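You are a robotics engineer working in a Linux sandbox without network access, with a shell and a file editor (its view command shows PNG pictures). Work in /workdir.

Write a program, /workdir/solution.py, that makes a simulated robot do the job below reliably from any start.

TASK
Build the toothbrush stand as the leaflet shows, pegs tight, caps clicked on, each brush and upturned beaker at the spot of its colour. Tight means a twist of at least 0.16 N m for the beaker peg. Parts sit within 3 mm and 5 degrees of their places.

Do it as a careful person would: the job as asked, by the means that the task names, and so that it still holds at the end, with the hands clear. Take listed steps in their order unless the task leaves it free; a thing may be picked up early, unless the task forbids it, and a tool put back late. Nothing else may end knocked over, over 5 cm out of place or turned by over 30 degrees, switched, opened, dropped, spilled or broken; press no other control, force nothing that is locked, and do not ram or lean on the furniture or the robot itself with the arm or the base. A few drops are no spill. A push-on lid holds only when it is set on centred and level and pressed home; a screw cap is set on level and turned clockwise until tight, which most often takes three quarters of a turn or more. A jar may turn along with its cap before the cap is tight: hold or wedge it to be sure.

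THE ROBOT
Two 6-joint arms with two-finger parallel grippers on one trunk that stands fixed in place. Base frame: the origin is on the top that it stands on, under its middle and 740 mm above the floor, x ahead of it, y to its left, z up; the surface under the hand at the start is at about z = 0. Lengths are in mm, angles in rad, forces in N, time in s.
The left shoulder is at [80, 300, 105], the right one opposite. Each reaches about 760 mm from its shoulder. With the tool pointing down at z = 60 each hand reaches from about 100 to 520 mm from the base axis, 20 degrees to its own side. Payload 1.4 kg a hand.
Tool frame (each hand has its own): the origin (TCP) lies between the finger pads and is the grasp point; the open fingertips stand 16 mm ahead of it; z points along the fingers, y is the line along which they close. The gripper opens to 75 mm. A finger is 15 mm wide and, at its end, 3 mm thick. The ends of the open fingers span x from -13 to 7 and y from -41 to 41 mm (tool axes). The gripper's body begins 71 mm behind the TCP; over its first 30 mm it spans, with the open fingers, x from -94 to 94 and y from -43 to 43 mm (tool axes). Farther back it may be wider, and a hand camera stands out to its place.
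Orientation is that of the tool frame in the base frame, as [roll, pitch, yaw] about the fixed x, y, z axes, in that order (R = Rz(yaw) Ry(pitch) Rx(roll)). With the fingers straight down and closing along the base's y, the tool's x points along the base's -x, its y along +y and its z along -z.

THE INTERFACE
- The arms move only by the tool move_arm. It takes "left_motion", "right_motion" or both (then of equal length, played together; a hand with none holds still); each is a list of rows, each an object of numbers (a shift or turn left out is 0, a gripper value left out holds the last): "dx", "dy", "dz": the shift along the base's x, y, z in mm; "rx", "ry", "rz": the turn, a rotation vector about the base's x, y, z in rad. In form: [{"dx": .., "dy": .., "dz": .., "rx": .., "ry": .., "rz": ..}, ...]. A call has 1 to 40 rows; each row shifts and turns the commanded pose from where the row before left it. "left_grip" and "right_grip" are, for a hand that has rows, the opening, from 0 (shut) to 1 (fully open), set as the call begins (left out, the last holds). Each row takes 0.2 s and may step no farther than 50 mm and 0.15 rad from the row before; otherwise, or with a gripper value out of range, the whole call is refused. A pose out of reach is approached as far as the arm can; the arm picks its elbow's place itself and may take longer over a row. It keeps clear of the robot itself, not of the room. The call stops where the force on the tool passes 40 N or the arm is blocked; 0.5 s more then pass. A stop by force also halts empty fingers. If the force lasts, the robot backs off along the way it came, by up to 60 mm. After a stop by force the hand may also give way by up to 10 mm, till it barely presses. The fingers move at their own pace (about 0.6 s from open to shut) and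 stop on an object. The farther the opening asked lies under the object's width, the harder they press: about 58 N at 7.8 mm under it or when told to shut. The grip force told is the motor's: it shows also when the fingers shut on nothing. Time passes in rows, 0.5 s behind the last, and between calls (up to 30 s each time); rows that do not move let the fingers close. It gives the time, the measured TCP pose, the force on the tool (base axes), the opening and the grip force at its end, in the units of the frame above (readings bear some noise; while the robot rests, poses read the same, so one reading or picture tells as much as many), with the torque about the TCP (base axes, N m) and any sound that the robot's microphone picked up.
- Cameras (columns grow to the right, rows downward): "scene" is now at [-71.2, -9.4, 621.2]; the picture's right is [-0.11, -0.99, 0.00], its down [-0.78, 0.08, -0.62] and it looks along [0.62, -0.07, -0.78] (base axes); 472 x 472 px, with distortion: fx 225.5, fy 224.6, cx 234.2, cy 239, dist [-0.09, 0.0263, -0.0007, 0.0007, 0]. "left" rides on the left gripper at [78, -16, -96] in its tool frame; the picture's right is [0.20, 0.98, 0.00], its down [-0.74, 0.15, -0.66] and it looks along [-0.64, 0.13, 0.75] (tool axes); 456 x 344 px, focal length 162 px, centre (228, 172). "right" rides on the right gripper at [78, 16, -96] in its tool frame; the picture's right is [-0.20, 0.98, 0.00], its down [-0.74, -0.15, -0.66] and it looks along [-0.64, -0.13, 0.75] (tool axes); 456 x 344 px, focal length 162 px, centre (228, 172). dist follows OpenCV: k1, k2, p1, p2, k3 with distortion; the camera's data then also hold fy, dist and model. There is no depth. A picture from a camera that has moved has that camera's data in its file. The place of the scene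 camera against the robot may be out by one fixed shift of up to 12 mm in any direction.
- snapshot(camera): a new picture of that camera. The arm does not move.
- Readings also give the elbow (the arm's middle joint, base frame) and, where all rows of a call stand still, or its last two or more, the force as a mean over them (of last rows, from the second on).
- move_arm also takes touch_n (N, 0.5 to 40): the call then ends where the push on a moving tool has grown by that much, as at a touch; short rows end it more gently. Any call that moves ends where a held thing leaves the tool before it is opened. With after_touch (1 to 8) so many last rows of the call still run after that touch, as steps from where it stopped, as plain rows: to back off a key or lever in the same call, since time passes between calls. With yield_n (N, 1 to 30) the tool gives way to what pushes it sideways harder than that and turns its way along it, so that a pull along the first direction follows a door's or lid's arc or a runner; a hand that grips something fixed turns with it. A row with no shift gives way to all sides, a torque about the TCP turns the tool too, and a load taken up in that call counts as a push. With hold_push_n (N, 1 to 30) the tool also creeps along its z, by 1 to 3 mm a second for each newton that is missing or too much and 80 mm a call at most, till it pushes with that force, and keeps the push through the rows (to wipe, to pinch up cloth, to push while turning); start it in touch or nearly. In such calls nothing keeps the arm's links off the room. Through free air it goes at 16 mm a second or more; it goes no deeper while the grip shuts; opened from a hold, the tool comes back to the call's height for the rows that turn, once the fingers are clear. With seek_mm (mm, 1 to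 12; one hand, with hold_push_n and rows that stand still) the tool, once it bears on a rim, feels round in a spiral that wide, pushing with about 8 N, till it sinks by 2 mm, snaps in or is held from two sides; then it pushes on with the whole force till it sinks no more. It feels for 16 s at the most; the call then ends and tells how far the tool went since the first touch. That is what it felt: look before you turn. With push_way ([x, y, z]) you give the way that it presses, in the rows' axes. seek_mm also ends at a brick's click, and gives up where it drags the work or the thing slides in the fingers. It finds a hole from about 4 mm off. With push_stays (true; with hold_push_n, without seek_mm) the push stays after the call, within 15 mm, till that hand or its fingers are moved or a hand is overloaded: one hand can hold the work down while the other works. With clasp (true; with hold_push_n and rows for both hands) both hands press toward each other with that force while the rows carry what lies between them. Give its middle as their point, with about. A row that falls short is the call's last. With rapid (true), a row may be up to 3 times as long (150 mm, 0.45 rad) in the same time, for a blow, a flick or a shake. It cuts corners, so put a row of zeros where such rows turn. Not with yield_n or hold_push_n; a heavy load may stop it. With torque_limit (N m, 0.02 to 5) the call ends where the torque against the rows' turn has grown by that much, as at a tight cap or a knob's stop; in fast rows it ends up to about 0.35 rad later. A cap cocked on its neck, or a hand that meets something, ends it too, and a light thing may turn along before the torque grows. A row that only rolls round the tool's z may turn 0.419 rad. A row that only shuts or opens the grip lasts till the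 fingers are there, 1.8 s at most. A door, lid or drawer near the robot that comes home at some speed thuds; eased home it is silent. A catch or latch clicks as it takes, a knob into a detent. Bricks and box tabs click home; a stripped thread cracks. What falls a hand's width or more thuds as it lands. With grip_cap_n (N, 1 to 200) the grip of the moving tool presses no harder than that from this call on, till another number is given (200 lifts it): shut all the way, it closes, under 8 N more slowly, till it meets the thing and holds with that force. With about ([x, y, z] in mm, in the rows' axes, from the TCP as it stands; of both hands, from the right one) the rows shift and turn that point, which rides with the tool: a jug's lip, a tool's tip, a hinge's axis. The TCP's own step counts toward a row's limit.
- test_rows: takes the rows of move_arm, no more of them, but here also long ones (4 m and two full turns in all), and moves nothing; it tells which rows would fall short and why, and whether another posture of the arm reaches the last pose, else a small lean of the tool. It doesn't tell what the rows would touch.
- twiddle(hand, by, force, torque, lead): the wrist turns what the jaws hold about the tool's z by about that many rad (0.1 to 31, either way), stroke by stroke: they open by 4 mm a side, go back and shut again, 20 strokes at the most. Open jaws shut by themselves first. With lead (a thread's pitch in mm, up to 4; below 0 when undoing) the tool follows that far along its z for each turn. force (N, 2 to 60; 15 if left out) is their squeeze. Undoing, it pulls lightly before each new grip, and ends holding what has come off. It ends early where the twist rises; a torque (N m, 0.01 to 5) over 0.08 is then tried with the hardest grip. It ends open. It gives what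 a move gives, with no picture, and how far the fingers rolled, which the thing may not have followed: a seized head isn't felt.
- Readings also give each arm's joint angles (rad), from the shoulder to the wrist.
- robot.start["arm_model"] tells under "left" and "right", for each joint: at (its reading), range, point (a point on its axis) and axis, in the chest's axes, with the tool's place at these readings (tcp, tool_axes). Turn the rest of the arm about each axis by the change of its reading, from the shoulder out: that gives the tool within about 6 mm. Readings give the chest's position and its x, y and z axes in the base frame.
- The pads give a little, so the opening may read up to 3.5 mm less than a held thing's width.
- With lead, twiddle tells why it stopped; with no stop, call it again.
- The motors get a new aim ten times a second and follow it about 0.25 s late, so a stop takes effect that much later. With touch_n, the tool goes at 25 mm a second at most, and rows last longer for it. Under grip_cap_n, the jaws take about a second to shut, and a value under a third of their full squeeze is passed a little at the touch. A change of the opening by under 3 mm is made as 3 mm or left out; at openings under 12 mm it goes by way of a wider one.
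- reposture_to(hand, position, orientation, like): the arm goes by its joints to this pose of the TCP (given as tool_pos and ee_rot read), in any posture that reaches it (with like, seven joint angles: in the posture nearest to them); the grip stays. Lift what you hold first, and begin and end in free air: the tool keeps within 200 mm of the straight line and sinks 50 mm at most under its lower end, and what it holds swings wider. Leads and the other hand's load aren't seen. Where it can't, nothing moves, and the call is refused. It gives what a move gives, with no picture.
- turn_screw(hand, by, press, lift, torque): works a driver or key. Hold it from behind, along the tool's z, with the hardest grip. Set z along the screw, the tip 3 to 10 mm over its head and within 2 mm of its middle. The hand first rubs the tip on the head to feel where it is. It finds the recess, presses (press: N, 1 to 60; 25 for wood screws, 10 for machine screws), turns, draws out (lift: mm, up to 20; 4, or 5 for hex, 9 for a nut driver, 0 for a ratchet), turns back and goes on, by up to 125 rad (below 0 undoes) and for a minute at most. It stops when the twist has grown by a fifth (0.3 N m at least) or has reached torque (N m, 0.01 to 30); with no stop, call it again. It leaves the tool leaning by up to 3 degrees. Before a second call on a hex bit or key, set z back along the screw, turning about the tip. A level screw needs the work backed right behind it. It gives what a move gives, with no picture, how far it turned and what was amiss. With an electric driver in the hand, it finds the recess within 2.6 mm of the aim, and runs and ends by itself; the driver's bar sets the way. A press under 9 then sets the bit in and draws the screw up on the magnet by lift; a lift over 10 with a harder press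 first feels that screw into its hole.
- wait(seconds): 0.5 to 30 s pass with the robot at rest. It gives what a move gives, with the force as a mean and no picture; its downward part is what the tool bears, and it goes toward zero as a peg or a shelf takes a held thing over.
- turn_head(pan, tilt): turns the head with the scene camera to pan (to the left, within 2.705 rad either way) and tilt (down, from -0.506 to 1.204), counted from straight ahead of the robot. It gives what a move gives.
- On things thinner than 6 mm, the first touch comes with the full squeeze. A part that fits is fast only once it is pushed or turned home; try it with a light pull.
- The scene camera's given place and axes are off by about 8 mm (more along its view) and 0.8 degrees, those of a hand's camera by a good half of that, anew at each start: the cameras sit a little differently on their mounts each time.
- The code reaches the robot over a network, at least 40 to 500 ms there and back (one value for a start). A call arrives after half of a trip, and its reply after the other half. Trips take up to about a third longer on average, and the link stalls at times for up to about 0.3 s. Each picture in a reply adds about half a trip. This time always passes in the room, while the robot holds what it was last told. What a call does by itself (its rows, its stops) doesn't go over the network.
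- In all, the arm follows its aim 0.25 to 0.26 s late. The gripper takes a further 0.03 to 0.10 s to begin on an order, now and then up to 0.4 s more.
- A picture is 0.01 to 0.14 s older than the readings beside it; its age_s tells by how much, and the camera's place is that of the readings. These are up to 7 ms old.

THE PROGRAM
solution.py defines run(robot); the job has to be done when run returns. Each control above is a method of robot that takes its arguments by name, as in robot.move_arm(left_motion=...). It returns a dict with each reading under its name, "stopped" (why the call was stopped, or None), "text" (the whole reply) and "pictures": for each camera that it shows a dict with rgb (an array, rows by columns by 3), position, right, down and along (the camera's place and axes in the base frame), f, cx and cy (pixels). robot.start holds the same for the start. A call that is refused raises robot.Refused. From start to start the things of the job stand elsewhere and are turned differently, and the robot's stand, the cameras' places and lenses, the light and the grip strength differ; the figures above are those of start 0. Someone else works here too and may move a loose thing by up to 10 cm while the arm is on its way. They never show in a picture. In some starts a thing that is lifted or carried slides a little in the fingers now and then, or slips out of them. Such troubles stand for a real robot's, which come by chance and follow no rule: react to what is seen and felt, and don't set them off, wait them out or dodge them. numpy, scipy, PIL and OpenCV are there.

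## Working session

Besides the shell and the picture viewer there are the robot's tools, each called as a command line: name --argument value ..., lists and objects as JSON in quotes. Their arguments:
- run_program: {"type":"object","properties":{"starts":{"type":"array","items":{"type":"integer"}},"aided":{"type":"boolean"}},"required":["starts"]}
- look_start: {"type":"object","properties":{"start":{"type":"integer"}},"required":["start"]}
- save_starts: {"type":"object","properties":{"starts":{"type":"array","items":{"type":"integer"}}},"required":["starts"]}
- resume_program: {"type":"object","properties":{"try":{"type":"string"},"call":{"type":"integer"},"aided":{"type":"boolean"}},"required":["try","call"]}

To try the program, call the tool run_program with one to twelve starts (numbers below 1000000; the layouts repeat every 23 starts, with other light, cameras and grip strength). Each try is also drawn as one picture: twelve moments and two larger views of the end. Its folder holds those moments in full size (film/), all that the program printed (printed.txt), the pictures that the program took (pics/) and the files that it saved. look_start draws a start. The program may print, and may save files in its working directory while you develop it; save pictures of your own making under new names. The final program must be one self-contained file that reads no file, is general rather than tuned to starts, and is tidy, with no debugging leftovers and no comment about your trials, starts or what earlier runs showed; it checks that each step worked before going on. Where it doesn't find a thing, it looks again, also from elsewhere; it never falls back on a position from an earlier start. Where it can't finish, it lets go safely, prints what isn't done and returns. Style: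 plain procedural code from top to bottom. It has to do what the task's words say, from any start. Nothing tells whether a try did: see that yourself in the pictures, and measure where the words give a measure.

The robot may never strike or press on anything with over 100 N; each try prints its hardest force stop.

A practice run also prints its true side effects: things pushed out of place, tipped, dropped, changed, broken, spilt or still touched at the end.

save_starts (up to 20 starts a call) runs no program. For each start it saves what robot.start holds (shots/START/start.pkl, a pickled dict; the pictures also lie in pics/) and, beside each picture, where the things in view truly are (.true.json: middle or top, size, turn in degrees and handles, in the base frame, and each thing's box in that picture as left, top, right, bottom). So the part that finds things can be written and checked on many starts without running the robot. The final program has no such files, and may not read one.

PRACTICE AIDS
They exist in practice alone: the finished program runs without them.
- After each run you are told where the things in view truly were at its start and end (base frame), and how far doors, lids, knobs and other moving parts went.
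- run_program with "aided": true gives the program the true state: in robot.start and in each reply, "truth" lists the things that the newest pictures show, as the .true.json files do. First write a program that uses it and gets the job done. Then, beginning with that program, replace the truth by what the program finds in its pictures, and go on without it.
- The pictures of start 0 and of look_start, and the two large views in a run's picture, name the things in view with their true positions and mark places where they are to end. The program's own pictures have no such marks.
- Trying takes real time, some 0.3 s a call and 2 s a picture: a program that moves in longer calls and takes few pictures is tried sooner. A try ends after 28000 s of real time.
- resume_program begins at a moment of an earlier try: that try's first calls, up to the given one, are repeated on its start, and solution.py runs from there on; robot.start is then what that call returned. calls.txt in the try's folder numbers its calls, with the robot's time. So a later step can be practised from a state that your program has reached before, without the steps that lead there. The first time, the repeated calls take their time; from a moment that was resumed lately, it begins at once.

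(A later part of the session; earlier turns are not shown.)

```bash
cd /workdir; python dev/build.py setbacks=15; cd dev; export OMP_NUM_THREADS=1; (timeout 560 python fakebot.py 3 > ../v/o1.txt 2>&1 & timeout 560 python fakebot.py 9 > ../v/o2.txt 2>&1; wait); grep -v "^ \|^#" ../v/o1.txt | tail -22 | cut -c1-150; grep -v "^ \|^#" ../v/o2.txt | tail -8 | cut -c1-150; grep Setback ../v/o[12].txt
```

```text
move peg white left tilt 60 cost 15.0 [390. 100.   0.] t=388
move peg white left tilt 0 cost 8.6 [258.  88.  20.] t=426
move beaker orange right tilt 0 cost 7.4 [ 257. -202.   33.] t=475
placed beaker orange [-0.2  0.1  0.1] 0.001 yaw -0.79 q 0.89 t=540
move beaker green right tilt -30 cost 7.4 [258.  88.  33.] t=546
placed beaker green [-0.1 -0.  -0. ] 0.001 yaw 2.63 q 0.94 t=595
move brush red right tilt 68 cost 11.0 [257.  -3.  18.] t=595
placed brush red [0.  0.1 0. ] 0.000 yaw -0.05 q 0.97 t=673
move brush yellow right tilt 68 cost 9.2 [257. -39.  18.] t=678
placed brush yellow [ 0.1  0.1 -0. ] 0.001 yaw -0.07 q 0.97 t=760
move brush dark right tilt 30 cost 7.8 [ 257. -111.   18.] t=766
placed brush dark [ 0.2 -0.   0.1] 0.002 yaw -0.03 q 0.94 t=830
move brush pink right tilt 68 cost 10.2 [257. -75.  18.] t=836
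placed brush pink [-0.3  0.1 -0. ] 0.001 yaw 0.03 q 0.97 t=913
placed beaker green [ 0.   0.  -0.1] 0.001 yaw 2.68 q 1.00 t=940
placed beaker orange [ 0.2  0.  -0. ] 0.011 yaw -0.85 q 0.90 t=940
placed brush red [ 0.1 -0.   0.4] 0.002 yaw 0.03 q 0.92 t=940
placed brush yellow [ 0.   0.1 -0. ] 0.003 yaw -0.09 q 0.96 t=940
placed brush pink [-0.1 -0.1 -0.1] 0.002 yaw 0.04 q 1.00 t=940
placed brush dark [ 0.  -0.   0.4] 0.001 yaw -0.03 q 0.97 t=940
The stand is built.
END t=944 cpu=233
placed beaker green [-0.1 -0.1  0. ] 0.000 yaw 2.36 q 0.98 t=1139
placed beaker orange [-0.1  0.1 -0. ] 0.002 yaw 1.07 q 0.95 t=1139
placed brush red [ 0.  -0.3  0.2] 0.001 yaw -0.01 q 0.98 t=1139
placed brush yellow [-0.7  1.   0. ] 0.002 yaw 0.00 q 0.95 t=1139
placed brush pink [-0.   0.1  0.1] 0.002 yaw 0.01 q 0.94 t=1139
placed brush dark [-0.1 -0.1 -0.1] 0.001 yaw 0.10 q 0.60 t=1139
The stand is built.
END t=1146 cpu=321
```

run_program --starts '[122,123,124,125,126,127,128,129,130,131,132,133]'

```text
start 122: the program ran to its end; ended at 1333 s after 629 calls; force stops 0; side effects: none; picture: runs/036_start122/film.png
truly, at the start (base frame, mm): drip dish middle [418.0, 43.0, 10.0], turned -127.0 degrees; brush bridge middle [466.0, -159.0, 6.0], turned -89.0 degrees; bamboo post middle [378.0, 243.0, 65.0], turned -90.0 degrees; bamboo post middle [378.0, 187.0, 65.0], turned -90.0 degrees; green beaker middle [132.0, -475.0, 43.0], turned -96.0 degrees; orange beaker middle [199.0, -328.0, 43.0], turned 27.0 degrees; red toothbrush middle [362.0, -357.0, 97.0], turned -99.0 degrees; yellow toothbrush middle [365.0, -435.0, 97.0], turned -90.0 degrees; pink toothbrush middle [365.0, -315.0, 97.0], turned -90.0 degrees; black toothbrush middle [365.0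, -395.0, 97.0], turned -90.0 degrees; post cap middle [212.0, 166.0, 9.0], turned -10.0 degrees; post cap middle [297.0, 184.0, 9.0], turned 147.0 degrees; beaker peg middle [272.0, 340.0, 16.0], turned 2.0 degrees; mouthwash bottle middle [703.0, 470.0, 107.0], turned -95.0 degrees; lid middle [703.0, 470.0, 202.0], turned -95.0 degrees; leaflet middle [619.0, -11.0, 133.0], turned -89.0 degrees
truly, at the end (base frame, mm): drip dish middle [257.0, -59.0, 24.0], turned 90.0 degrees; brush bridge middle [258.0, -60.0, 106.0], turned -90.0 degrees; bamboo post middle [258.0, -146.0, 65.0], turned 179.0 degrees; bamboo post middle [258.0, 26.0, 65.0], turned -90.0 degrees; green beaker middle [257.0, 85.0, 76.0], turned 106.0 degrees; orange beaker middle [258.0, -204.0, 76.0], turned 9.0 degrees; red toothbrush middle [253.0, -5.0, 110.0], turned -91.0 degrees; yellow toothbrush middle [253.0, -41.0, 110.0], turned -86.0 degrees; pink toothbrush middle [253.0, -79.0, 110.0], turned -91.0 degrees; black toothbrush middle [253.0, -113.0, 110.0], turned -89.0 degrees; post cap middle [258.0, -146.0, 121.0], turned 55.0 degrees; post cap middle [258.0, 26.0, 121.0], turned 175.0 degrees
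truly, parts that move: shower gel bottle flip lid turns from 0 (shut) to 150 (open) degrees: -0 at the start, -0 to -0 on the way, -0 at the end
laced dish white [ 0.1 -0.4  0.3] 0.004 yaw 3.14 q 0.99 t=130
move post wood left tilt 0 cost 5.7 [248.  27.   8.] t=130
placed post wood [-0.1  0.2  0. ] 0.006 yaw -0.00 q 0.93 t=164
move post wood left tilt 22 cost 5.9 [ 247. -145.    7.] t=164
placed post wood [ 0.3 -0.2 -0.5] 0.003 yaw -1.57 q 0.97 t=205
move bridge wood right tilt 0 cost 6.8 [247. -59. 101.] t=205
placed bridge wood [ 0.5 -0.5 -0.2] 0.002 yaw 3.14 q 0.97 t=242
move cap dark left tilt 0 cost 7.4 [248.  27. 113.] t=242
clicked True -2.5
move cap dark right tilt -7 cost 7.6 [ 247. -145.  113.] t=287
clicked True -1.9
move peg white left tilt -98 cost 21.1 [210. 214.  14.] t=332
move peg white left tilt 52 cost 14.6 [390. 100.   0.] t=377
move peg white left tilt 0 cost 8.4 [248.  86.  21.] t=410
moved peg [392.  99.  48.] [392.  99.  47.]
Setback: the peg lies elsewhere than thought
move peg white left tilt 0 cost 8.4 [248.  86.  21.] t=424
move peg white left tilt -45 cost 15.4 [390. -50.   0.] t=585
move peg white right tilt 0 cost 8.4 [ 246. -204.   20.] t=630
move beaker orange right tilt -22 cost 7.4 [ 246. -204.   32.] t=824
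placed beaker orange [-0.1  0.8  0.7] 0.017 yaw -2.35 q 0.97 t=895
move beaker green right tilt 22 cost 7.8 [248.  87.  33.] t=902
placed beaker green [-0.8 -0.5  0.4] 0.002 yaw 1.30 q 0.97 t=970
move brush red right tilt 60 cost 11.2 [247.  -5.  18.] t=976
placed brush red [-1.8 -0.4 -0.2] 0.004 yaw -0.05 q 0.90 t=1041
move brush yellow right tilt 68 cost 9.3 [247. -41.  18.] t=1047
placed brush yellow [-1.6  0.2 -0.2] 0.002 yaw -0.12 q 0.97 t=1108
placed brush yellow [-1.4  0.3 -0.2] 0.000 yaw -0.13 q 0.78 t=1126
Setback: the brush does not sit right
move brush yellow right tilt 68 cost 11.5 [247. -41.  18.] t=1126
placed brush yellow [-1.3  0.  -0.1] 0.004 yaw -0.03 q 0.92 t=1171
move brush dark right tilt 30 cost 7.8 [ 246. -113.   18.] t=1178
placed brush dark [-1.8  0.3 -0. ] 0.001 yaw -0.02 q 0.89 t=1235
move brush pink right tilt 68 cost 13.0 [247. -77.  18.] t=1241
placed brush pink [-1.3 -1.1 -0.2] 0.003 yaw -0.06 q 0.84 t=1300
placed beaker green [-0.1 -0.7  0.5] 0.006 yaw 1.30 q 0.96 t=1328
placed beaker orange [0.3 1.1 0.8] 0.005 yaw -2.34 q 0.95 t=1328
placed brush red [-1.5 -0.1 -1.1] 0.001 yaw -0.06 q 0.94 t=1328
placed brush yellow [-1.4 -0.2 -0.8] 0.008 yaw -0.09 q 0.87 t=1328
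placed brush pink [-0.8 -1.1 -0.3] 0.007 yaw -0.11 q 0.85 t=1328
placed brush dark [-1.8  0.6 -0.8] 0.001 yaw -0.00 q 0.93 t=1328
The stand is built.
END t=1333 cpu=181

start 123: the program ran to its end; ended at 1705 s after 656 calls; force stops 0; side effects: none; picture: runs/036_start123/film.png
truly, at the start (base frame, mm): drip dish middle [471.0, -77.0, 10.0], turned -62.0 degrees; brush bridge middle [356.0, -91.0, 6.0], turned -99.0 degrees; bamboo post middle [378.0, 243.0, 65.0], turned -90.0 degrees; bamboo post middle [378.0, 187.0, 65.0], turned -90.0 degrees; green beaker middle [285.0, -531.0, 43.0], turned -61.0 degrees; orange beaker middle [253.0, -393.0, 43.0], turned -165.0 degrees; red toothbrush middle [365.0, -355.0, 97.0], turned -90.0 degrees; yellow toothbrush middle [362.0, -438.0, 96.0], turned -89.0 degrees; pink toothbrush middle [365.0, -315.0, 97.0], turned -90.0 degrees; black toothbrush middle [365.0, -395.0, 97.0], turned -90.0 degrees; post cap middle [224.0, 188.0, 9.0], turned -108.0 degrees; beaker peg middle [209.0, 338.0, 16.0], turned 103.0 degrees; post cap middle [288.0, 160.0, 9.0], turned -174.0 degrees; beaker peg middle [441.0, 360.0, 16.0], turned -48.0 degrees; mouthwash bottle middle [703.0, 470.0, 107.0], turned -95.0 degrees; lid middle [703.0, 470.0, 202.0], turned -95.0 degrees
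truly, at the end (base frame, mm): drip dish middle [258.0, -60.0, 24.0], turned 90.0 degrees; brush bridge middle [258.0, -60.0, 106.0], turned -90.0 degrees; bamboo post middle [258.0, -146.0, 65.0], turned 179.0 degrees; bamboo post middle [258.0, 26.0, 65.0], turned -90.0 degrees; green beaker middle [257.0, 85.0, 76.0], turned 27.0 degrees; orange beaker middle [259.0, -205.0, 76.0], turned -142.0 degrees; red toothbrush middle [252.0, -6.0, 110.0], turned -90.0 degrees; yellow toothbrush middle [253.0, -43.0, 110.0], turned -92.0 degrees; pink toothbrush middle [254.0, -78.0, 110.0], turned -91.0 degrees; black toothbrush middle [254.0, -114.0, 110.0], turned -90.0 degrees; post cap middle [258.0, 26.0, 121.0], turned -148.0 degrees; post cap middle [258.0, -146.0, 121.0], turned 161.0 degrees
truly, parts that move: shower gel bottle flip lid turns from 0 (shut) to 150 (open) degrees: -0 at the start, -0 to -0 on the way, -0 at the end
back 540.923675858287
mirage holder [354. -43.   9.]
move dish white right tilt -15 cost 7.2 [255. -59.  15.] t=183
placed dish white [-0.2  0.5  0.1] 0.002 yaw -0.00 q 0.95 t=278
move post wood left tilt 0 cost 5.7 [255.  28.   8.] t=278
placed post wood [-0.1 -0.1  0.1] 0.002 yaw -0.01 q 0.96 t=332
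move post wood left tilt 22 cost 5.9 [ 255. -145.    7.] t=332
placed post wood [-0.  -0.3 -0.2] 0.004 yaw -1.57 q 1.00 t=375
move bridge wood right tilt 0 cost 6.6 [255. -59. 101.] t=375
placed bridge wood [ 0.2 -1.   0.4] 0.013 yaw -0.00 q 0.97 t=423
move cap dark left tilt 0 cost 7.3 [256.  27. 113.] t=423
clicked True -1.5
move cap dark right tilt 22 cost 8.0 [ 255. -145.  113.] t=477
clicked True 0.3
move peg white left tilt 52 cost 14.9 [450. 160.   0.] t=535
moved peg [440. 362.  17.] [479. 374.  16.]
Setback: the peg lies elsewhere than thought
move peg white left tilt 98 cost 21.2 [338.  52.  14.] t=566
move peg white right tilt 52 cost 14.8 [300. 280.   0.] t=616
move peg white left tilt 0 cost 8.4 [255.  86.  21.] t=663
move peg white left tilt 68 cost 14.7 [120. -50.   0.] t=856
move peg white right tilt 0 cost 8.3 [ 255. -204.   20.] t=913
move beaker orange right tilt -22 cost 7.4 [ 255. -204.   32.] t=1116
placed beaker orange [0.8 0.8 1.1] 0.004 yaw -1.83 q 0.97 t=1216
move beaker green right tilt 22 cost 7.7 [255.  86.  33.] t=1224
placed beaker green [-0.5 -0.1  0.2] 0.004 yaw -0.52 q 0.92 t=1295
move brush yellow right tilt 52 cost 8.4 [255. -41.  18.] t=1295
placed brush yellow [-1.6 -0.5 -0.2] 0.001 yaw -0.02 q 0.88 t=1386
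move brush red right tilt 68 cost 11.2 [255.  -5.  18.] t=1395
placed brush red [-2.1  0.7 -0.2] 0.004 yaw -0.02 q 0.89 t=1468
move brush dark right tilt 30 cost 7.6 [ 255. -113.   18.] t=1475
placed brush dark [-1.   0.1 -0. ] 0.000 yaw 0.00 q 0.92 t=1572
move brush pink right tilt 75 cost 10.9 [255. -77.  18.] t=1580
placed brush pink [-0.2 -0.   0. ] 0.002 yaw -0.00 q 0.90 t=1660
placed beaker green [-0.7 -0.6  0.6] 0.002 yaw -0.51 q 0.91 t=1696
placed beaker orange [1.6 0.6 0.9] 0.004 yaw -1.82 q 0.99 t=1696
placed beaker orange [1.6 0.5 0.9] 0.002 yaw -1.82 q 0.97 t=1699
placed brush red [-2.   0.7 -1.5] 0.003 yaw 0.02 q 0.83 t=1699
placed brush yellow [-1.6 -1.  -1.8] 0.005 yaw -0.08 q 0.88 t=1699
placed brush pink [-1.1 -0.6 -0.1] 0.008 yaw -0.05 q 0.77 t=1699
placed brush dark [-1.   0.4 -0.5] 0.008 yaw -0.01 q 0.97 t=1699
The stand is built.
END t=1705 cpu=222

start 124: the program ran to its end; ended at 1543 s after 758 calls; force stops 0; side effects: none; picture: runs/036_start124/film.png
truly, at the start (base frame, mm): drip dish middle [367.0, 149.0, 10.0], turned -22.0 degrees; brush bridge middle [247.0, 7.0, 6.0], turned -171.0 degrees; bamboo post middle [510.0, 329.0, 65.0], turned -135.0 degrees; bamboo post middle [470.0, 289.0, 65.0], turned -135.0 degrees; green beaker middle [-112.0, 25.0, 43.0], turned 156.0 degrees; orange beaker middle [-67.0, 242.0, 43.0], turned -65.0 degrees; red toothbrush middle [78.0, -85.0, 97.0], turned -135.0 degrees; yellow toothbrush middle [21.0, -141.0, 97.0], turned -135.0 degrees; pink toothbrush middle [106.0, -57.0, 97.0], turned -135.0 degrees; black toothbrush middle [49.0, -113.0, 97.0], turned -135.0 degrees; post cap middle [287.0, 467.0, 9.0], turned -41.0 degrees; beaker peg middle [323.0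, 548.0, 16.0], turned -85.0 degrees; post cap middle [350.0, 455.0, 9.0], turned 167.0 degrees; beaker peg middle [565.0, 480.0, 16.0], turned 176.0 degrees; leaflet middle [475.0, -62.0, 133.0], turned -138.0 degrees; stand foot middle [211.0, 199.0, 16.0], turned -135.0 degrees
truly, at the end (base frame, mm): drip dish middle [211.0, 200.0, 24.0], turned 45.0 degrees; brush bridge middle [211.0, 200.0, 106.0], turned -135.0 degrees; bamboo post middle [150.0, 139.0, 65.0], turned -45.0 degrees; bamboo post middle [272.0, 260.0, 65.0], turned -45.0 degrees; green beaker middle [313.0, 302.0, 76.0], turned 151.0 degrees; orange beaker middle [109.0, 96.0, 76.0], turned -157.0 degrees; red toothbrush middle [247.0, 243.0, 110.0], turned -137.0 degrees; yellow toothbrush middle [21.0, -141.0, 97.0], turned -135.0 degrees; pink toothbrush middle [195.0, 192.0, 110.0], turned -136.0 degrees; black toothbrush middle [50.0, -113.0, 97.0], turned -135.0 degrees; post cap middle [150.0, 139.0, 121.0], turned -119.0 degrees; beaker peg middle [108.0, 97.0, 68.0], turned 15.0 degrees; post cap middle [272.0, 260.0, 121.0], turned 140.0 degrees; beaker peg middle [313.0, 302.0, 68.0], turned -130.0 degrees; shower gel bottle flip lid middle [150.0, -490.0, 180.0], turned to -0.0 degrees (shut 0.0, open 150.0); shower gel bottle middle [151.0, -490.0, 88.0], turned -130.0 degrees
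truly, parts that move: shower gel bottle flip lid turns from 0 (shut) to 150 (open) degrees: -0 at the start, -0 to -0 on the way, -0 at the end
 q 0.93 t=512
move bridge wood left tilt 0 cost 6.6 [213. 202. 101.] t=512
placed bridge wood [-0.5  0.3  0.3] 0.003 yaw 0.00 q 0.92 t=543
move cap dark left tilt 0 cost 7.3 [153. 141. 113.] t=543
clicked True -1.8
move cap dark left tilt 0 cost 7.4 [273. 263. 113.] t=588
clicked True -1.5
move peg white left tilt 112 cost 21.0 [260.  45.  14.] t=637
move peg white left tilt 52 cost 14.4 [420. 370.   0.] t=690
move peg white left tilt 0 cost 8.1 [315. 305.  20.] t=723
move peg white left tilt 75 cost 15.2 [420. 100.   0.] t=886
move peg white left tilt 0 cost 8.3 [111.  98.  20.] t=935
move beaker orange left tilt -22 cost 7.5 [112.  98.  33.] t=1109
placed beaker orange [ 0.5 -0.1  0.2] 0.005 yaw -0.01 q 0.97 t=1186
move beaker green left tilt 52 cost 9.4 [315. 305.  32.] t=1191
placed beaker green [-0.2 -0.6  0.6] 0.002 yaw 0.53 q 0.97 t=1279
move brush red right tilt 68 cost 12.9 [251. 240.  17.] t=1279
placed brush red [ 0.9  0.2 -0.1] 0.012 yaw 0.08 q 0.90 t=1383
move brush pink right tilt 52 cost 8.5 [200. 189.  18.] t=1383
placed brush pink [-0.   0.1 -0. ] 0.007 yaw -0.03 q 0.86 t=1452
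move brush dark right tilt 52 cost 17.6 [175. 164.  18.] t=1452
Setback: out of the right arm's reach
Setback: out of the right arm's reach
move brush dark right tilt 52 cost 21.8 [175. 164.  18.] t=1508
Setback: out of the right arm's reach
move brush dark right tilt 52 cost 24.7 [175. 164.  18.] t=1511
Setback: out of the right arm's reach
move brush dark right tilt 52 cost 27.8 [175. 164.  18.] t=1514
Setback: out of the right arm's reach
move brush dark right tilt 52 cost 30.7 [175. 164.  18.] t=1517
Setback: out of the right arm's reach
move brush dark right tilt 52 cost 33.7 [175. 164.  18.] t=1519
Setback: out of the right arm's reach
move brush dark right tilt 52 cost 36.7 [175. 164.  18.] t=1522
Setback: out of the right arm's reach
move brush dark right tilt 52 cost 39.7 [175. 164.  18.] t=1525
Setback: out of the right arm's reach
move brush dark right tilt 52 cost 42.8 [175. 164.  18.] t=1528
Setback: out of the right arm's reach
move brush dark right tilt 52 cost 45.8 [175. 164.  18.] t=1531
Setback: out of the right arm's reach
move brush dark right tilt 52 cost 48.7 [175. 164.  18.] t=1534
Setback: out of the right arm's reach
move brush dark right tilt 52 cost 51.7 [175. 164.  18.] t=1538
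Setback: out of the right arm's reach
move brush dark right tilt 52 cost 54.7 [175. 164.  18.] t=1540
Setback: out of the right arm's reach
ABORT
END t=1543 cpu=290

start 125: the program ran to its end; ended at 1473 s after 654 calls; force stops 0; side effects: none; picture: runs/036_start125/film.png
truly, at the start (base frame, mm): drip dish middle [445.0, -20.0, 10.0], turned -15.0 degrees; brush bridge middle [411.0, -185.0, 6.0], turned -57.0 degrees; bamboo post middle [378.0, 193.0, 65.0], turned -90.0 degrees; bamboo post middle [378.0, 137.0, 65.0], turned -90.0 degrees; orange beaker middle [202.0, -404.0, 43.0], turned 148.0 degrees; red toothbrush middle [365.0, -405.0, 97.0], turned -90.0 degrees; yellow toothbrush middle [368.0, -481.0, 97.0], turned -105.0 degrees; pink toothbrush middle [365.0, -365.0, 97.0], turned -90.0 degrees; black toothbrush middle [365.0, -445.0, 97.0], turned -90.0 degrees; post cap middle [355.0, 48.0, 9.0], turned 99.0 degrees; beaker peg middle [357.0, 321.0, 16.0], turned 150.0 degrees; post cap middle [259.0, 126.0, 9.0], turned -150.0 degrees; beaker peg middle [336.0, 213.0, 16.0], turned 43.0 degrees; mouthwash bottle middle [703.0, 420.0, 107.0], turned -95.0 degrees; lid middle [703.0, 420.0, 202.0], turned -95.0 degrees; shower gel bottle flip lid middle [703.0, -640.0, 180.0], turned to -0.0 degrees (shut 0.0, open 150.0)
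truly, at the end (base frame, mm): drip dish middle [258.0, -110.0, 24.0], turned 90.0 degrees; brush bridge middle [258.0, -110.0, 106.0], turned 90.0 degrees; bamboo post middle [258.0, -196.0, 65.0], turned -90.0 degrees; bamboo post middle [258.0, -24.0, 65.0], turned -91.0 degrees; green beaker middle [258.0, 35.0, 76.0], turned -155.0 degrees; orange beaker middle [258.0, -255.0, 76.0], turned -81.0 degrees; red toothbrush middle [253.0, -56.0, 110.0], turned -90.0 degrees; yellow toothbrush middle [254.0, -92.0, 110.0], turned -89.0 degrees; pink toothbrush middle [254.0, -128.0, 110.0], turned -91.0 degrees; black toothbrush middle [254.0, -163.0, 110.0], turned -91.0 degrees; post cap middle [258.0, -196.0, 121.0], turned 123.0 degrees; post cap middle [258.0, -24.0, 121.0], turned -80.0 degrees; stand foot middle [258.0, -110.0, 16.0], turned -90.0 degrees
truly, parts that move: shower gel bottle flip lid turns from 0 (shut) to 150 (open) degrees: -0 at the start, -0 to -0 on the way, -0 at the end
5.  113.] t=270
clicked True -2.4
move cap dark right tilt 0 cost 7.5 [255. -23. 113.] t=308
clicked True -1.6
move peg white right tilt -52 cost 14.6 [ 390. -260.    0.] t=343
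Setback: the peg slipped out of the fingers
move peg white left tilt -45 cost 16.1 [390. -80.   0.] t=384
moved peg [ 444. -169.   16.] [ 447. -166.   16.]
Setback: the peg lies elsewhere than thought
move peg white right tilt -45 cost 14.8 [ 360. -110.    0.] t=417
move peg white right tilt 0 cost 8.1 [ 257. -254.   20.] t=470
move peg white left tilt 68 cost 14.5 [ 150. -110.    0.] t=653
move peg white right tilt 0 cost 8.2 [255.  36.  21.] t=701
moved peg [ 152. -111.   48.] [ 152. -111.   47.]
Setback: the peg lies elsewhere than thought
move peg white right tilt 0 cost 8.2 [255.  36.  21.] t=721
move beaker green right tilt 7 cost 7.2 [255.  36.  33.] t=889
placed beaker green [ 0.6 -0.2  0.5] 0.003 yaw -2.09 q 0.98 t=978
move beaker orange right tilt 7 cost 7.3 [ 256. -254.   33.] t=985
placed beaker orange [0.3 0.6 0.5] 0.002 yaw -2.35 q 0.98 t=1060
move brush red right tilt 68 cost 11.0 [255. -55.  18.] t=1067
placed brush red [-2.   0.3 -0.2] 0.001 yaw -0.05 q 0.93 t=1149
move brush yellow right tilt 68 cost 9.3 [255. -91.  18.] t=1156
placed brush yellow [-0.6  0.3 -0.2] 0.002 yaw -0.10 q 0.94 t=1222
move brush dark right tilt 30 cost 7.7 [ 255. -163.   18.] t=1228
placed brush dark [-0.7  0.7 -0. ] 0.002 yaw 0.01 q 0.89 t=1294
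move brush pink right tilt 68 cost 11.0 [ 255. -127.   18.] t=1302
placed brush pink [-0.8 -0.4 -0.1] 0.008 yaw -0.00 q 0.79 t=1382
placed beaker green [ 0.6 -0.4  0.7] 0.006 yaw -2.07 q 0.91 t=1412
placed beaker orange [0.1 1.  0.7] 0.003 yaw -2.35 q 0.95 t=1412
placed brush red [-1.7  0.2 -1.3] 0.003 yaw -0.03 q 0.96 t=1412
placed brush yellow [-0.6  0.  -1.5] 0.004 yaw -0.14 q 0.90 t=1412
placed brush yellow [-0.4 -0.3 -1.5] 0.000 yaw -0.16 q 0.89 t=1415
Setback: the brush does not sit right
move brush yellow left tilt 75 cost 15.8 [255. -91.  18.] t=1415
placed brush yellow [-2.1  0.1 -0.2] 0.017 yaw -0.01 q 0.96 t=1453
placed beaker green [ 0.7 -0.4  0.7] 0.003 yaw -2.05 q 0.95 t=1468
placed beaker orange [0.2 0.9 0.7] 0.003 yaw -2.36 q 0.97 t=1468
placed brush red [-1.6  0.6 -1.4] 0.004 yaw -0.02 q 0.89 t=1468
placed brush yellow [-0.3  0.5 -0.3] 0.006 yaw -0.03 q 0.93 t=1468
placed brush pink [-0.9  0.2 -0.8] 0.007 yaw -0.01 q 0.89 t=1468
placed brush dark [-0.5  0.7 -1.1] 0.000 yaw -0.02 q 1.00 t=1468
The stand is built.
END t=1472 cpu=222

start 126: the program ran to its end; ended at 1421 s after 625 calls; force stops 0; side effects: none; picture: runs/036_start126/film.png
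truly, at the start (base frame, mm): drip dish middle [435.0, 64.0, 10.0], turned -131.0 degrees; brush bridge middle [455.0, -232.0, 6.0], turned 118.0 degrees; bamboo post middle [378.0, 243.0, 65.0], turned -90.0 degrees; bamboo post middle [378.0, 187.0, 65.0], turned -90.0 degrees; green beaker middle [289.0, -519.0, 43.0], turned -87.0 degrees; orange beaker middle [195.0, -317.0, 43.0], turned 24.0 degrees; red toothbrush middle [365.0, -355.0, 97.0], turned -90.0 degrees; yellow toothbrush middle [365.0, -435.0, 97.0], turned -90.0 degrees; pink toothbrush middle [365.0, -315.0, 97.0], turned -90.0 degrees; black toothbrush middle [365.0, -395.0, 97.0], turned -90.0 degrees; post cap middle [164.0, 111.0, 9.0], turned 40.0 degrees; beaker peg middle [276.0, 241.0, 16.0], turned 165.0 degrees; post cap middle [182.0, 217.0, 9.0], turned -112.0 degrees; beaker peg middle [196.0, 366.0, 16.0], turned 64.0 degrees; mouthwash bottle middle [703.0, 470.0, 107.0], turned -95.0 degrees; lid middle [703.0, 470.0, 202.0], turned -95.0 degrees
truly, at the end (base frame, mm): drip dish middle [258.0, -60.0, 24.0], turned 90.0 degrees; brush bridge middle [258.0, -60.0, 106.0], turned -90.0 degrees; bamboo post middle [258.0, -146.0, 65.0], turned -180.0 degrees; bamboo post middle [258.0, 26.0, 65.0], turned -90.0 degrees; green beaker middle [257.0, 84.0, 76.0], turned 52.0 degrees; orange beaker middle [257.0, -205.0, 76.0], turned 57.0 degrees; red toothbrush middle [253.0, -5.0, 110.0], turned -90.0 degrees; yellow toothbrush middle [253.0, -42.0, 110.0], turned -91.0 degrees; pink toothbrush middle [254.0, -77.0, 110.0], turned -90.0 degrees; black toothbrush middle [254.0, -115.0, 110.0], turned -90.0 degrees; post cap middle [258.0, -146.0, 121.0], turned -14.0 degrees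; post cap middle [258.0, 26.0, 121.0], turned 107.0 degrees
truly, parts that move: shower gel bottle flip lid turns from 0 (shut) to 150 (open) degrees: -0 at the start, -0 to -0 on the way, -0 at the end
483. 119.   9.] [435.  64.   9.]
mirage holder [ 468. -267.   10.]
mirage peg [424.  56.  16.]
move dish white left tilt 0 cost 7.3 [259. -59.  15.] t=99
moved bridge [ 439. -198.    6.] [ 456. -229.    6.]
placed dish white [0.5 0.2 0.2] 0.003 yaw -3.14 q 0.95 t=148
move post wood left tilt 0 cost 5.7 [258.  27.   8.] t=148
placed post wood [ 0.1 -0.1  0.1] 0.003 yaw 0.00 q 0.96 t=184
move post wood left tilt 22 cost 5.9 [ 259. -145.    7.] t=184
placed post wood [-0.1  0.4  0.1] 0.002 yaw -1.57 q 0.95 t=242
move bridge wood right tilt 0 cost 6.6 [259. -59. 101.] t=242
placed bridge wood [ 0.4 -0.1  0.2] 0.008 yaw 3.14 q 0.93 t=287
move cap dark right tilt 0 cost 7.4 [ 259. -145.  113.] t=287
clicked True -3.0
move cap dark left tilt 0 cost 7.4 [258.  27. 113.] t=331
clicked True -2.6
move peg white left tilt 68 cost 15.0 [150. -50.   0.] t=377
move peg white right tilt 0 cost 8.3 [ 259. -204.   20.] t=429
move peg white left tilt -52 cost 15.8 [180. 190.   0.] t=619
move peg white left tilt 0 cost 8.5 [258.  87.  21.] t=670
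move beaker orange right tilt -30 cost 7.5 [ 259. -204.   33.] t=840
placed beaker orange [ 1.7 -0.7  0.4] 0.024 yaw -2.36 q 1.00 t=919
placed beaker orange [ 2.1 -0.3  0.3] 0.014 yaw -2.36 q 0.98 t=925
Setback: the beaker does not sit right
move beaker green right tilt 22 cost 7.8 [258.  86.  33.] t=925
placed beaker green [-1.3 -0.6  0.5] 0.005 yaw -2.09 q 0.94 t=1014
move beaker orange right tilt 7 cost 9.3 [ 259. -204.   33.] t=1021
placed beaker orange [-0.6 -0.5  0.5] 0.004 yaw -1.31 q 1.00 t=1089
move brush red right tilt 68 cost 10.3 [258.  -5.  18.] t=1096
placed brush red [-1.6  0.7 -0.2] 0.003 yaw -0.04 q 0.93 t=1163
move brush yellow right tilt 68 cost 9.4 [258. -41.  18.] t=1170
placed brush yellow [-1.4 -0.9 -0.2] 0.005 yaw 0.01 q 0.94 t=1240
move brush dark right tilt 30 cost 7.7 [ 258. -113.   18.] t=1246
placed brush dark [-1.1 -1.2 -0. ] 0.001 yaw -0.04 q 1.00 t=1309
move brush pink right tilt 68 cost 10.7 [259. -77.  18.] t=1316
placed brush pink [-1.   0.6 -0.2] 0.003 yaw 0.02 q 0.89 t=1389
placed beaker green [-1.  -1.   0.5] 0.003 yaw -2.07 q 0.91 t=1416
placed beaker orange [-0.5 -0.1  0.5] 0.005 yaw -1.32 q 0.94 t=1416
placed brush red [-2.   0.7 -1.3] 0.002 yaw 0.01 q 0.70 t=1416
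placed brush yellow [-1.5 -0.7 -1.4] 0.013 yaw -0.04 q 0.70 t=1416
placed brush pink [-1.   0.3 -0.3] 0.007 yaw 0.01 q 0.82 t=1416
placed brush dark [-1.1 -0.6 -0.6] 0.003 yaw 0.01 q 0.97 t=1416
The stand is built.
END t=1421 cpu=186

start 127: the program ran to its end; ended at 1417 s after 663 calls; force stops 0; side effects: none; picture: runs/036_start127/film.png
truly, at the start (base frame, mm): drip dish middle [146.0, 59.0, 10.0], turned 74.0 degrees; brush bridge middle [408.0, 19.0, 6.0], turned 129.0 degrees; bamboo post middle [378.0, 243.0, 65.0], turned -90.0 degrees; bamboo post middle [378.0, 187.0, 65.0], turned -90.0 degrees; green beaker middle [262.0, -456.0, 43.0], turned -160.0 degrees; orange beaker middle [269.0, -319.0, 43.0], turned 57.0 degrees; red toothbrush middle [365.0, -355.0, 97.0], turned -90.0 degrees; yellow toothbrush middle [365.0, -435.0, 97.0], turned -90.0 degrees; pink toothbrush middle [365.0, -315.0, 97.0], turned -90.0 degrees; black toothbrush middle [365.0, -395.0, 97.0], turned -90.0 degrees; post cap middle [246.0, 159.0, 9.0], turned -158.0 degrees; beaker peg middle [262.0, 337.0, 16.0], turned 60.0 degrees; post cap middle [139.0, 174.0, 9.0], turned -72.0 degrees; beaker peg middle [495.0, 300.0, 16.0], turned 130.0 degrees; mouthwash bottle middle [703.0, 470.0, 107.0], turned -95.0 degrees; lid middle [703.0, 470.0, 202.0], turned -95.0 degrees
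truly, at the end (base frame, mm): drip dish middle [257.0, -60.0, 24.0], turned 90.0 degrees; brush bridge middle [258.0, -60.0, 106.0], turned 90.0 degrees; bamboo post middle [258.0, -146.0, 65.0], turned 180.0 degrees; bamboo post middle [258.0, 26.0, 65.0], turned -90.0 degrees; green beaker middle [257.0, 84.0, 76.0], turned -21.0 degrees; orange beaker middle [257.0, -205.0, 76.0], turned 119.0 degrees; red toothbrush middle [254.0, -6.0, 110.0], turned -90.0 degrees; yellow toothbrush middle [254.0, -42.0, 110.0], turned -92.0 degrees; pink toothbrush middle [253.0, -77.0, 110.0], turned -90.0 degrees; black toothbrush middle [253.0, -114.0, 110.0], turned -90.0 degrees; post cap middle [258.0, -146.0, 121.0], turned 63.0 degrees; post cap middle [258.0, 26.0, 121.0], turned -102.0 degrees
truly, parts that move: shower gel bottle flip lid turns from 0 (shut) to 150 (open) degrees: -0 at the start, -0 to -0 on the way, -0 at the end
 [-0.2 -0.2 -0.1] 0.003 yaw -0.01 q 1.00 t=225
move post wood left tilt 22 cost 5.9 [ 256. -146.    7.] t=225
placed post wood [ 0.1 -0.2 -0.1] 0.003 yaw -1.57 q 0.97 t=259
move bridge wood right tilt 0 cost 6.6 [256. -60. 101.] t=259
moved foot [256. -60.  11.] [233. -46.  11.]
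Setback: out of the right arm's reach
moved foot [233. -46.  11.] [256. -60.  11.]
placed bridge wood [ 0.1  0.2 -0.2] 0.002 yaw -0.00 q 0.97 t=302
move cap dark left tilt 0 cost 7.4 [256.  26. 113.] t=302
clicked True -1.8
move cap dark right tilt 0 cost 7.7 [ 256. -146.  113.] t=346
clicked True -2.7
move peg white left tilt 60 cost 14.9 [150. -50.   0.] t=391
move peg white right tilt 0 cost 8.3 [ 256. -205.   20.] t=446
moved peg [149. -52.  47.] [149. -52.  47.]
Setback: the peg lies elsewhere than thought
move peg white right tilt 0 cost 8.3 [ 256. -205.   20.] t=464
move peg white left tilt 98 cost 21.6 [457. 147.  14.] t=629
move peg white right tilt -45 cost 15.2 [390. 100.   0.] t=679
move peg white left tilt 0 cost 8.5 [256.  85.  20.] t=720
move beaker orange right tilt -30 cost 7.7 [ 256. -205.   32.] t=884
placed beaker orange [2.2 0.  0.3] 0.022 yaw -1.31 q 1.00 t=959
placed beaker orange [ 1.9 -0.1  0.4] 0.007 yaw -1.32 q 1.00 t=962
Setback: the beaker does not sit right
move beaker green right tilt 22 cost 7.8 [255.  85.  33.] t=962
placed beaker green [-0.8 -0.8  0.3] 0.001 yaw -2.09 q 1.00 t=1042
move beaker orange right tilt 7 cost 8.9 [ 256. -205.   32.] t=1048
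placed beaker orange [-0.8 -0.4  0.4] 0.003 yaw -0.78 q 0.97 t=1105
move brush red right tilt 68 cost 10.4 [256.  -6.  18.] t=1111
placed brush red [-0.8  0.1 -0.2] 0.001 yaw -0.02 q 0.93 t=1183
move brush yellow right tilt 68 cost 9.3 [256. -42.  18.] t=1188
placed brush yellow [-1.4 -1.  -0.2] 0.003 yaw -0.04 q 0.99 t=1254
move brush dark right tilt 30 cost 7.7 [ 256. -114.   17.] t=1261
placed brush dark [-1.9  1.6 -0.1] 0.025 yaw 0.00 q 0.95 t=1319
move brush pink right tilt 68 cost 11.8 [256. -78.  17.] t=1326
placed brush pink [-2.3  0.6 -0.2] 0.005 yaw 0.01 q 0.89 t=1385
placed beaker green [-0.8 -1.2  0.5] 0.005 yaw -2.09 q 0.87 t=1412
placed beaker orange [-0.9  0.1  0.7] 0.003 yaw -0.83 q 0.97 t=1412
placed brush red [-0.7  0.7 -1.3] 0.000 yaw -0.02 q 0.93 t=1412
placed brush yellow [-1.6 -0.7 -1.2] 0.001 yaw -0.10 q 0.96 t=1412
placed brush pink [-2.7  0.3 -0.3] 0.002 yaw -0.01 q 0.76 t=1412
placed brush dark [-1.5  0.3 -1. ] 0.002 yaw 0.01 q 0.90 t=1412
The stand is built.
END t=1416 cpu=198

start 128: the program ran to its end; ended at 1232 s after 567 calls; force stops 0; side effects: none; picture: runs/036_start128/film.png
truly, at the start (base frame, mm): drip dish middle [35.0, 117.0, 10.0], turned 39.0 degrees; brush bridge middle [380.0, -121.0, 6.0], turned -74.0 degrees; bamboo post middle [378.0, 243.0, 65.0], turned -90.0 degrees; bamboo post middle [378.0, 187.0, 65.0], turned -90.0 degrees; green beaker middle [208.0, -315.0, 43.0], turned 106.0 degrees; orange beaker middle [295.0, -307.0, 43.0], turned -90.0 degrees; red toothbrush middle [365.0, -355.0, 97.0], turned -90.0 degrees; yellow toothbrush middle [365.0, -435.0, 97.0], turned -90.0 degrees; pink toothbrush middle [365.0, -315.0, 97.0], turned -90.0 degrees; black toothbrush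 middle [365.0, -395.0, 97.0], turned -90.0 degrees; post cap middle [368.0, 101.0, 9.0], turned 178.0 degrees; beaker peg middle [176.0, 242.0, 16.0], turned 137.0 degrees; post cap middle [270.0, 176.0, 9.0], turned -121.0 degrees; beaker peg middle [482.0, 231.0, 16.0], turned -46.0 degrees; leaflet middle [591.0, -99.0, 133.0], turned -103.0 degrees; stand foot middle [258.0, -60.0, 16.0], turned -90.0 degrees
truly, at the end (base frame, mm): drip dish middle [257.0, -60.0, 24.0], turned 90.0 degrees; brush bridge middle [258.0, -60.0, 106.0], turned -90.0 degrees; bamboo post middle [258.0, -146.0, 65.0], turned -180.0 degrees; bamboo post middle [258.0, 26.0, 65.0], turned -89.0 degrees; green beaker middle [257.0, 84.0, 76.0], turned 99.0 degrees; orange beaker middle [259.0, -205.0, 76.0], turned -74.0 degrees; red toothbrush middle [253.0, -5.0, 110.0], turned -90.0 degrees; yellow toothbrush middle [253.0, -42.0, 110.0], turned -91.0 degrees; pink toothbrush middle [253.0, -78.0, 110.0], turned -90.0 degrees; black toothbrush middle [253.0, -115.0, 110.0], turned -90.0 degrees; post cap middle [258.0, -146.0, 121.0], turned 129.0 degrees; post cap middle [258.0, 26.0, 121.0], turned -151.0 degrees
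truly, parts that move: shower gel bottle flip lid turns from 0 (shut) to 150 (open) degrees: -0 at the start, -0 to -0 on the way, -0 at the end
back 537.3462341278034
mirage holder [ 384. -159.   10.]
moved peg [486. 237.  16.] [483. 235.  16.]
move dish white right tilt 7 cost 8.5 [257. -55.  14.] t=81
placed dish white [-0.4  0.2  0.3] 0.001 yaw 0.00 q 0.96 t=130
move post wood left tilt 0 cost 5.6 [257.  31.   7.] t=130
placed post wood [ 0.   0.1 -0. ] 0.004 yaw -0.01 q 0.96 t=176
move post wood left tilt 22 cost 5.9 [ 257. -141.    7.] t=176
placed post wood [0. 0. 0.] 0.002 yaw -1.57 q 0.98 t=210
move bridge wood right tilt 0 cost 6.6 [257. -55. 101.] t=210
placed bridge wood [0.3 0.1 0.1] 0.008 yaw -0.01 q 0.95 t=248
move cap dark left tilt 0 cost 7.4 [257.  31. 113.] t=248
clicked True -2.1
move cap dark right tilt 22 cost 7.9 [ 256. -141.  113.] t=296
clicked True -1.3
move peg white left tilt 68 cost 15.0 [150. -80.   0.] t=340
move peg white right tilt 0 cost 8.3 [ 256. -200.   20.] t=393
move peg white left tilt -45 cost 15.1 [300. 250.   0.] t=567
move peg white left tilt 0 cost 8.5 [257.  90.  20.] t=619
move beaker orange right tilt -30 cost 8.4 [ 256. -200.   32.] t=786
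placed beaker orange [-0.   0.9  1.4] 0.005 yaw -1.04 q 0.92 t=863
move beaker green right tilt 22 cost 8.8 [257.  90.  33.] t=870
placed beaker green [-0.2 -1.1  0.4] 0.003 yaw 1.84 q 0.98 t=933
move brush red right tilt 68 cost 10.3 [257.  -1.  18.] t=938
placed brush red [-1.1  0.9 -0.3] 0.000 yaw 0.01 q 0.97 t=1011
move brush yellow right tilt 68 cost 9.4 [257. -37.  18.] t=1016
placed brush yellow [-1.9  0.3 -0.3] 0.006 yaw -0.05 q 0.93 t=1077
move brush dark right tilt 30 cost 7.7 [ 256. -109.   18.] t=1082
placed brush dark [-1.6 -0.7 -0. ] 0.004 yaw -0.02 q 0.97 t=1138
move brush pink right tilt 68 cost 10.7 [256. -73.  18.] t=1144
placed brush pink [-2.   0.4 -0.2] 0.004 yaw 0.03 q 0.89 t=1201
placed beaker green [ 0.1 -1.6  0.5] 0.005 yaw 1.82 q 0.89 t=1227
placed beaker orange [1.1 0.6 0.8] 0.001 yaw -1.03 q 0.95 t=1227
placed brush red [-0.9  1.2 -1.4] 0.003 yaw -0.02 q 0.89 t=1227
placed brush yellow [-1.7  0.2 -1.4] 0.008 yaw -0.08 q 0.97 t=1227
placed brush pink [-2.4 -0.7 -0.2] 0.003 yaw 0.00 q 0.89 t=1227
placed brush dark [-1.6 -0.7 -0.6] 0.001 yaw -0.02 q 0.93 t=1227
The stand is built.
END t=1232 cpu=177

start 129: the program ran to its end; ended at 1392 s after 658 calls; force stops 0; side effects: none; picture: runs/036_start129/film.png
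truly, at the start (base frame, mm): drip dish middle [433.0, -20.0, 10.0], turned 96.0 degrees; brush bridge middle [435.0, -197.0, 6.0], turned 37.0 degrees; bamboo post middle [378.0, 193.0, 65.0], turned -90.0 degrees; bamboo post middle [378.0, 137.0, 65.0], turned -90.0 degrees; green beaker middle [232.0, -540.0, 43.0], turned -82.0 degrees; orange beaker middle [185.0, -387.0, 43.0], turned -138.0 degrees; red toothbrush middle [365.0, -405.0, 97.0], turned -90.0 degrees; yellow toothbrush middle [365.0, -485.0, 97.0], turned -90.0 degrees; pink toothbrush middle [362.0, -367.0, 96.0], turned -74.0 degrees; black toothbrush middle [365.0, -445.0, 97.0], turned -90.0 degrees; post cap middle [218.0, 103.0, 9.0], turned 0.0 degrees; beaker peg middle [263.0, 320.0, 16.0], turned -148.0 degrees; post cap middle [103.0, 118.0, 9.0], turned 29.0 degrees; beaker peg middle [502.0, 249.0, 16.0], turned 153.0 degrees; mouthwash bottle middle [703.0, 420.0, 107.0], turned -95.0 degrees; stand foot middle [258.0, -110.0, 16.0], turned -90.0 degrees
truly, at the end (base frame, mm): drip dish middle [257.0, -110.0, 24.0], turned 90.0 degrees; brush bridge middle [258.0, -110.0, 106.0], turned 90.0 degrees; bamboo post middle [258.0, -196.0, 65.0], turned -90.0 degrees; bamboo post middle [258.0, -24.0, 65.0], turned -90.0 degrees; green beaker middle [257.0, 35.0, 76.0], turned 149.0 degrees; orange beaker middle [259.0, -256.0, 76.0], turned -178.0 degrees; red toothbrush middle [252.0, -57.0, 110.0], turned -90.0 degrees; yellow toothbrush middle [254.0, -92.0, 110.0], turned -90.0 degrees; pink toothbrush middle [255.0, -129.0, 110.0], turned -92.0 degrees; black toothbrush middle [254.0, -163.0, 110.0], turned -90.0 degrees; post cap middle [258.0, -196.0, 121.0], turned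 -56.0 degrees; post cap middle [258.0, -24.0, 121.0], turned 70.0 degrees; stand foot middle [258.0, -110.0, 16.0], turned -90.0 degrees; lid middle [703.0, 420.0, 202.0], turned -95.0 degrees
truly, parts that move: shower gel bottle flip lid turns from 0 (shut) to 150 (open) degrees: -0 at the start, -0 to -0 on the way, -0 at the end
back 533.1659192726662
mirage holder [ 449. -162.   10.]
move dish white right tilt 0 cost 7.5 [ 244. -107.   14.] t=152
placed dish white [-0.   0.5  0.1] 0.006 yaw -3.14 q 0.96 t=198
move post wood left tilt 0 cost 5.6 [244. -21.   8.] t=198
placed post wood [-0.2 -0.1  0.4] 0.005 yaw -0.01 q 0.94 t=241
move post wood left tilt 30 cost 6.0 [ 244. -193.    7.] t=241
placed post wood [ 0.1 -0.2 -0. ] 0.005 yaw -0.00 q 0.95 t=282
move bridge wood right tilt 0 cost 6.6 [ 244. -107.  101.] t=282
placed bridge wood [ 0.1  0.  -0.4] 0.001 yaw 3.14 q 0.97 t=355
move cap dark right tilt 0 cost 7.4 [ 244. -193.  113.] t=355
clicked True -2.9
move cap dark left tilt 0 cost 7.4 [244. -21. 113.] t=394
clicked True -2.4
move peg white left tilt 105 cost 21.3 [381.  27.  14.] t=449
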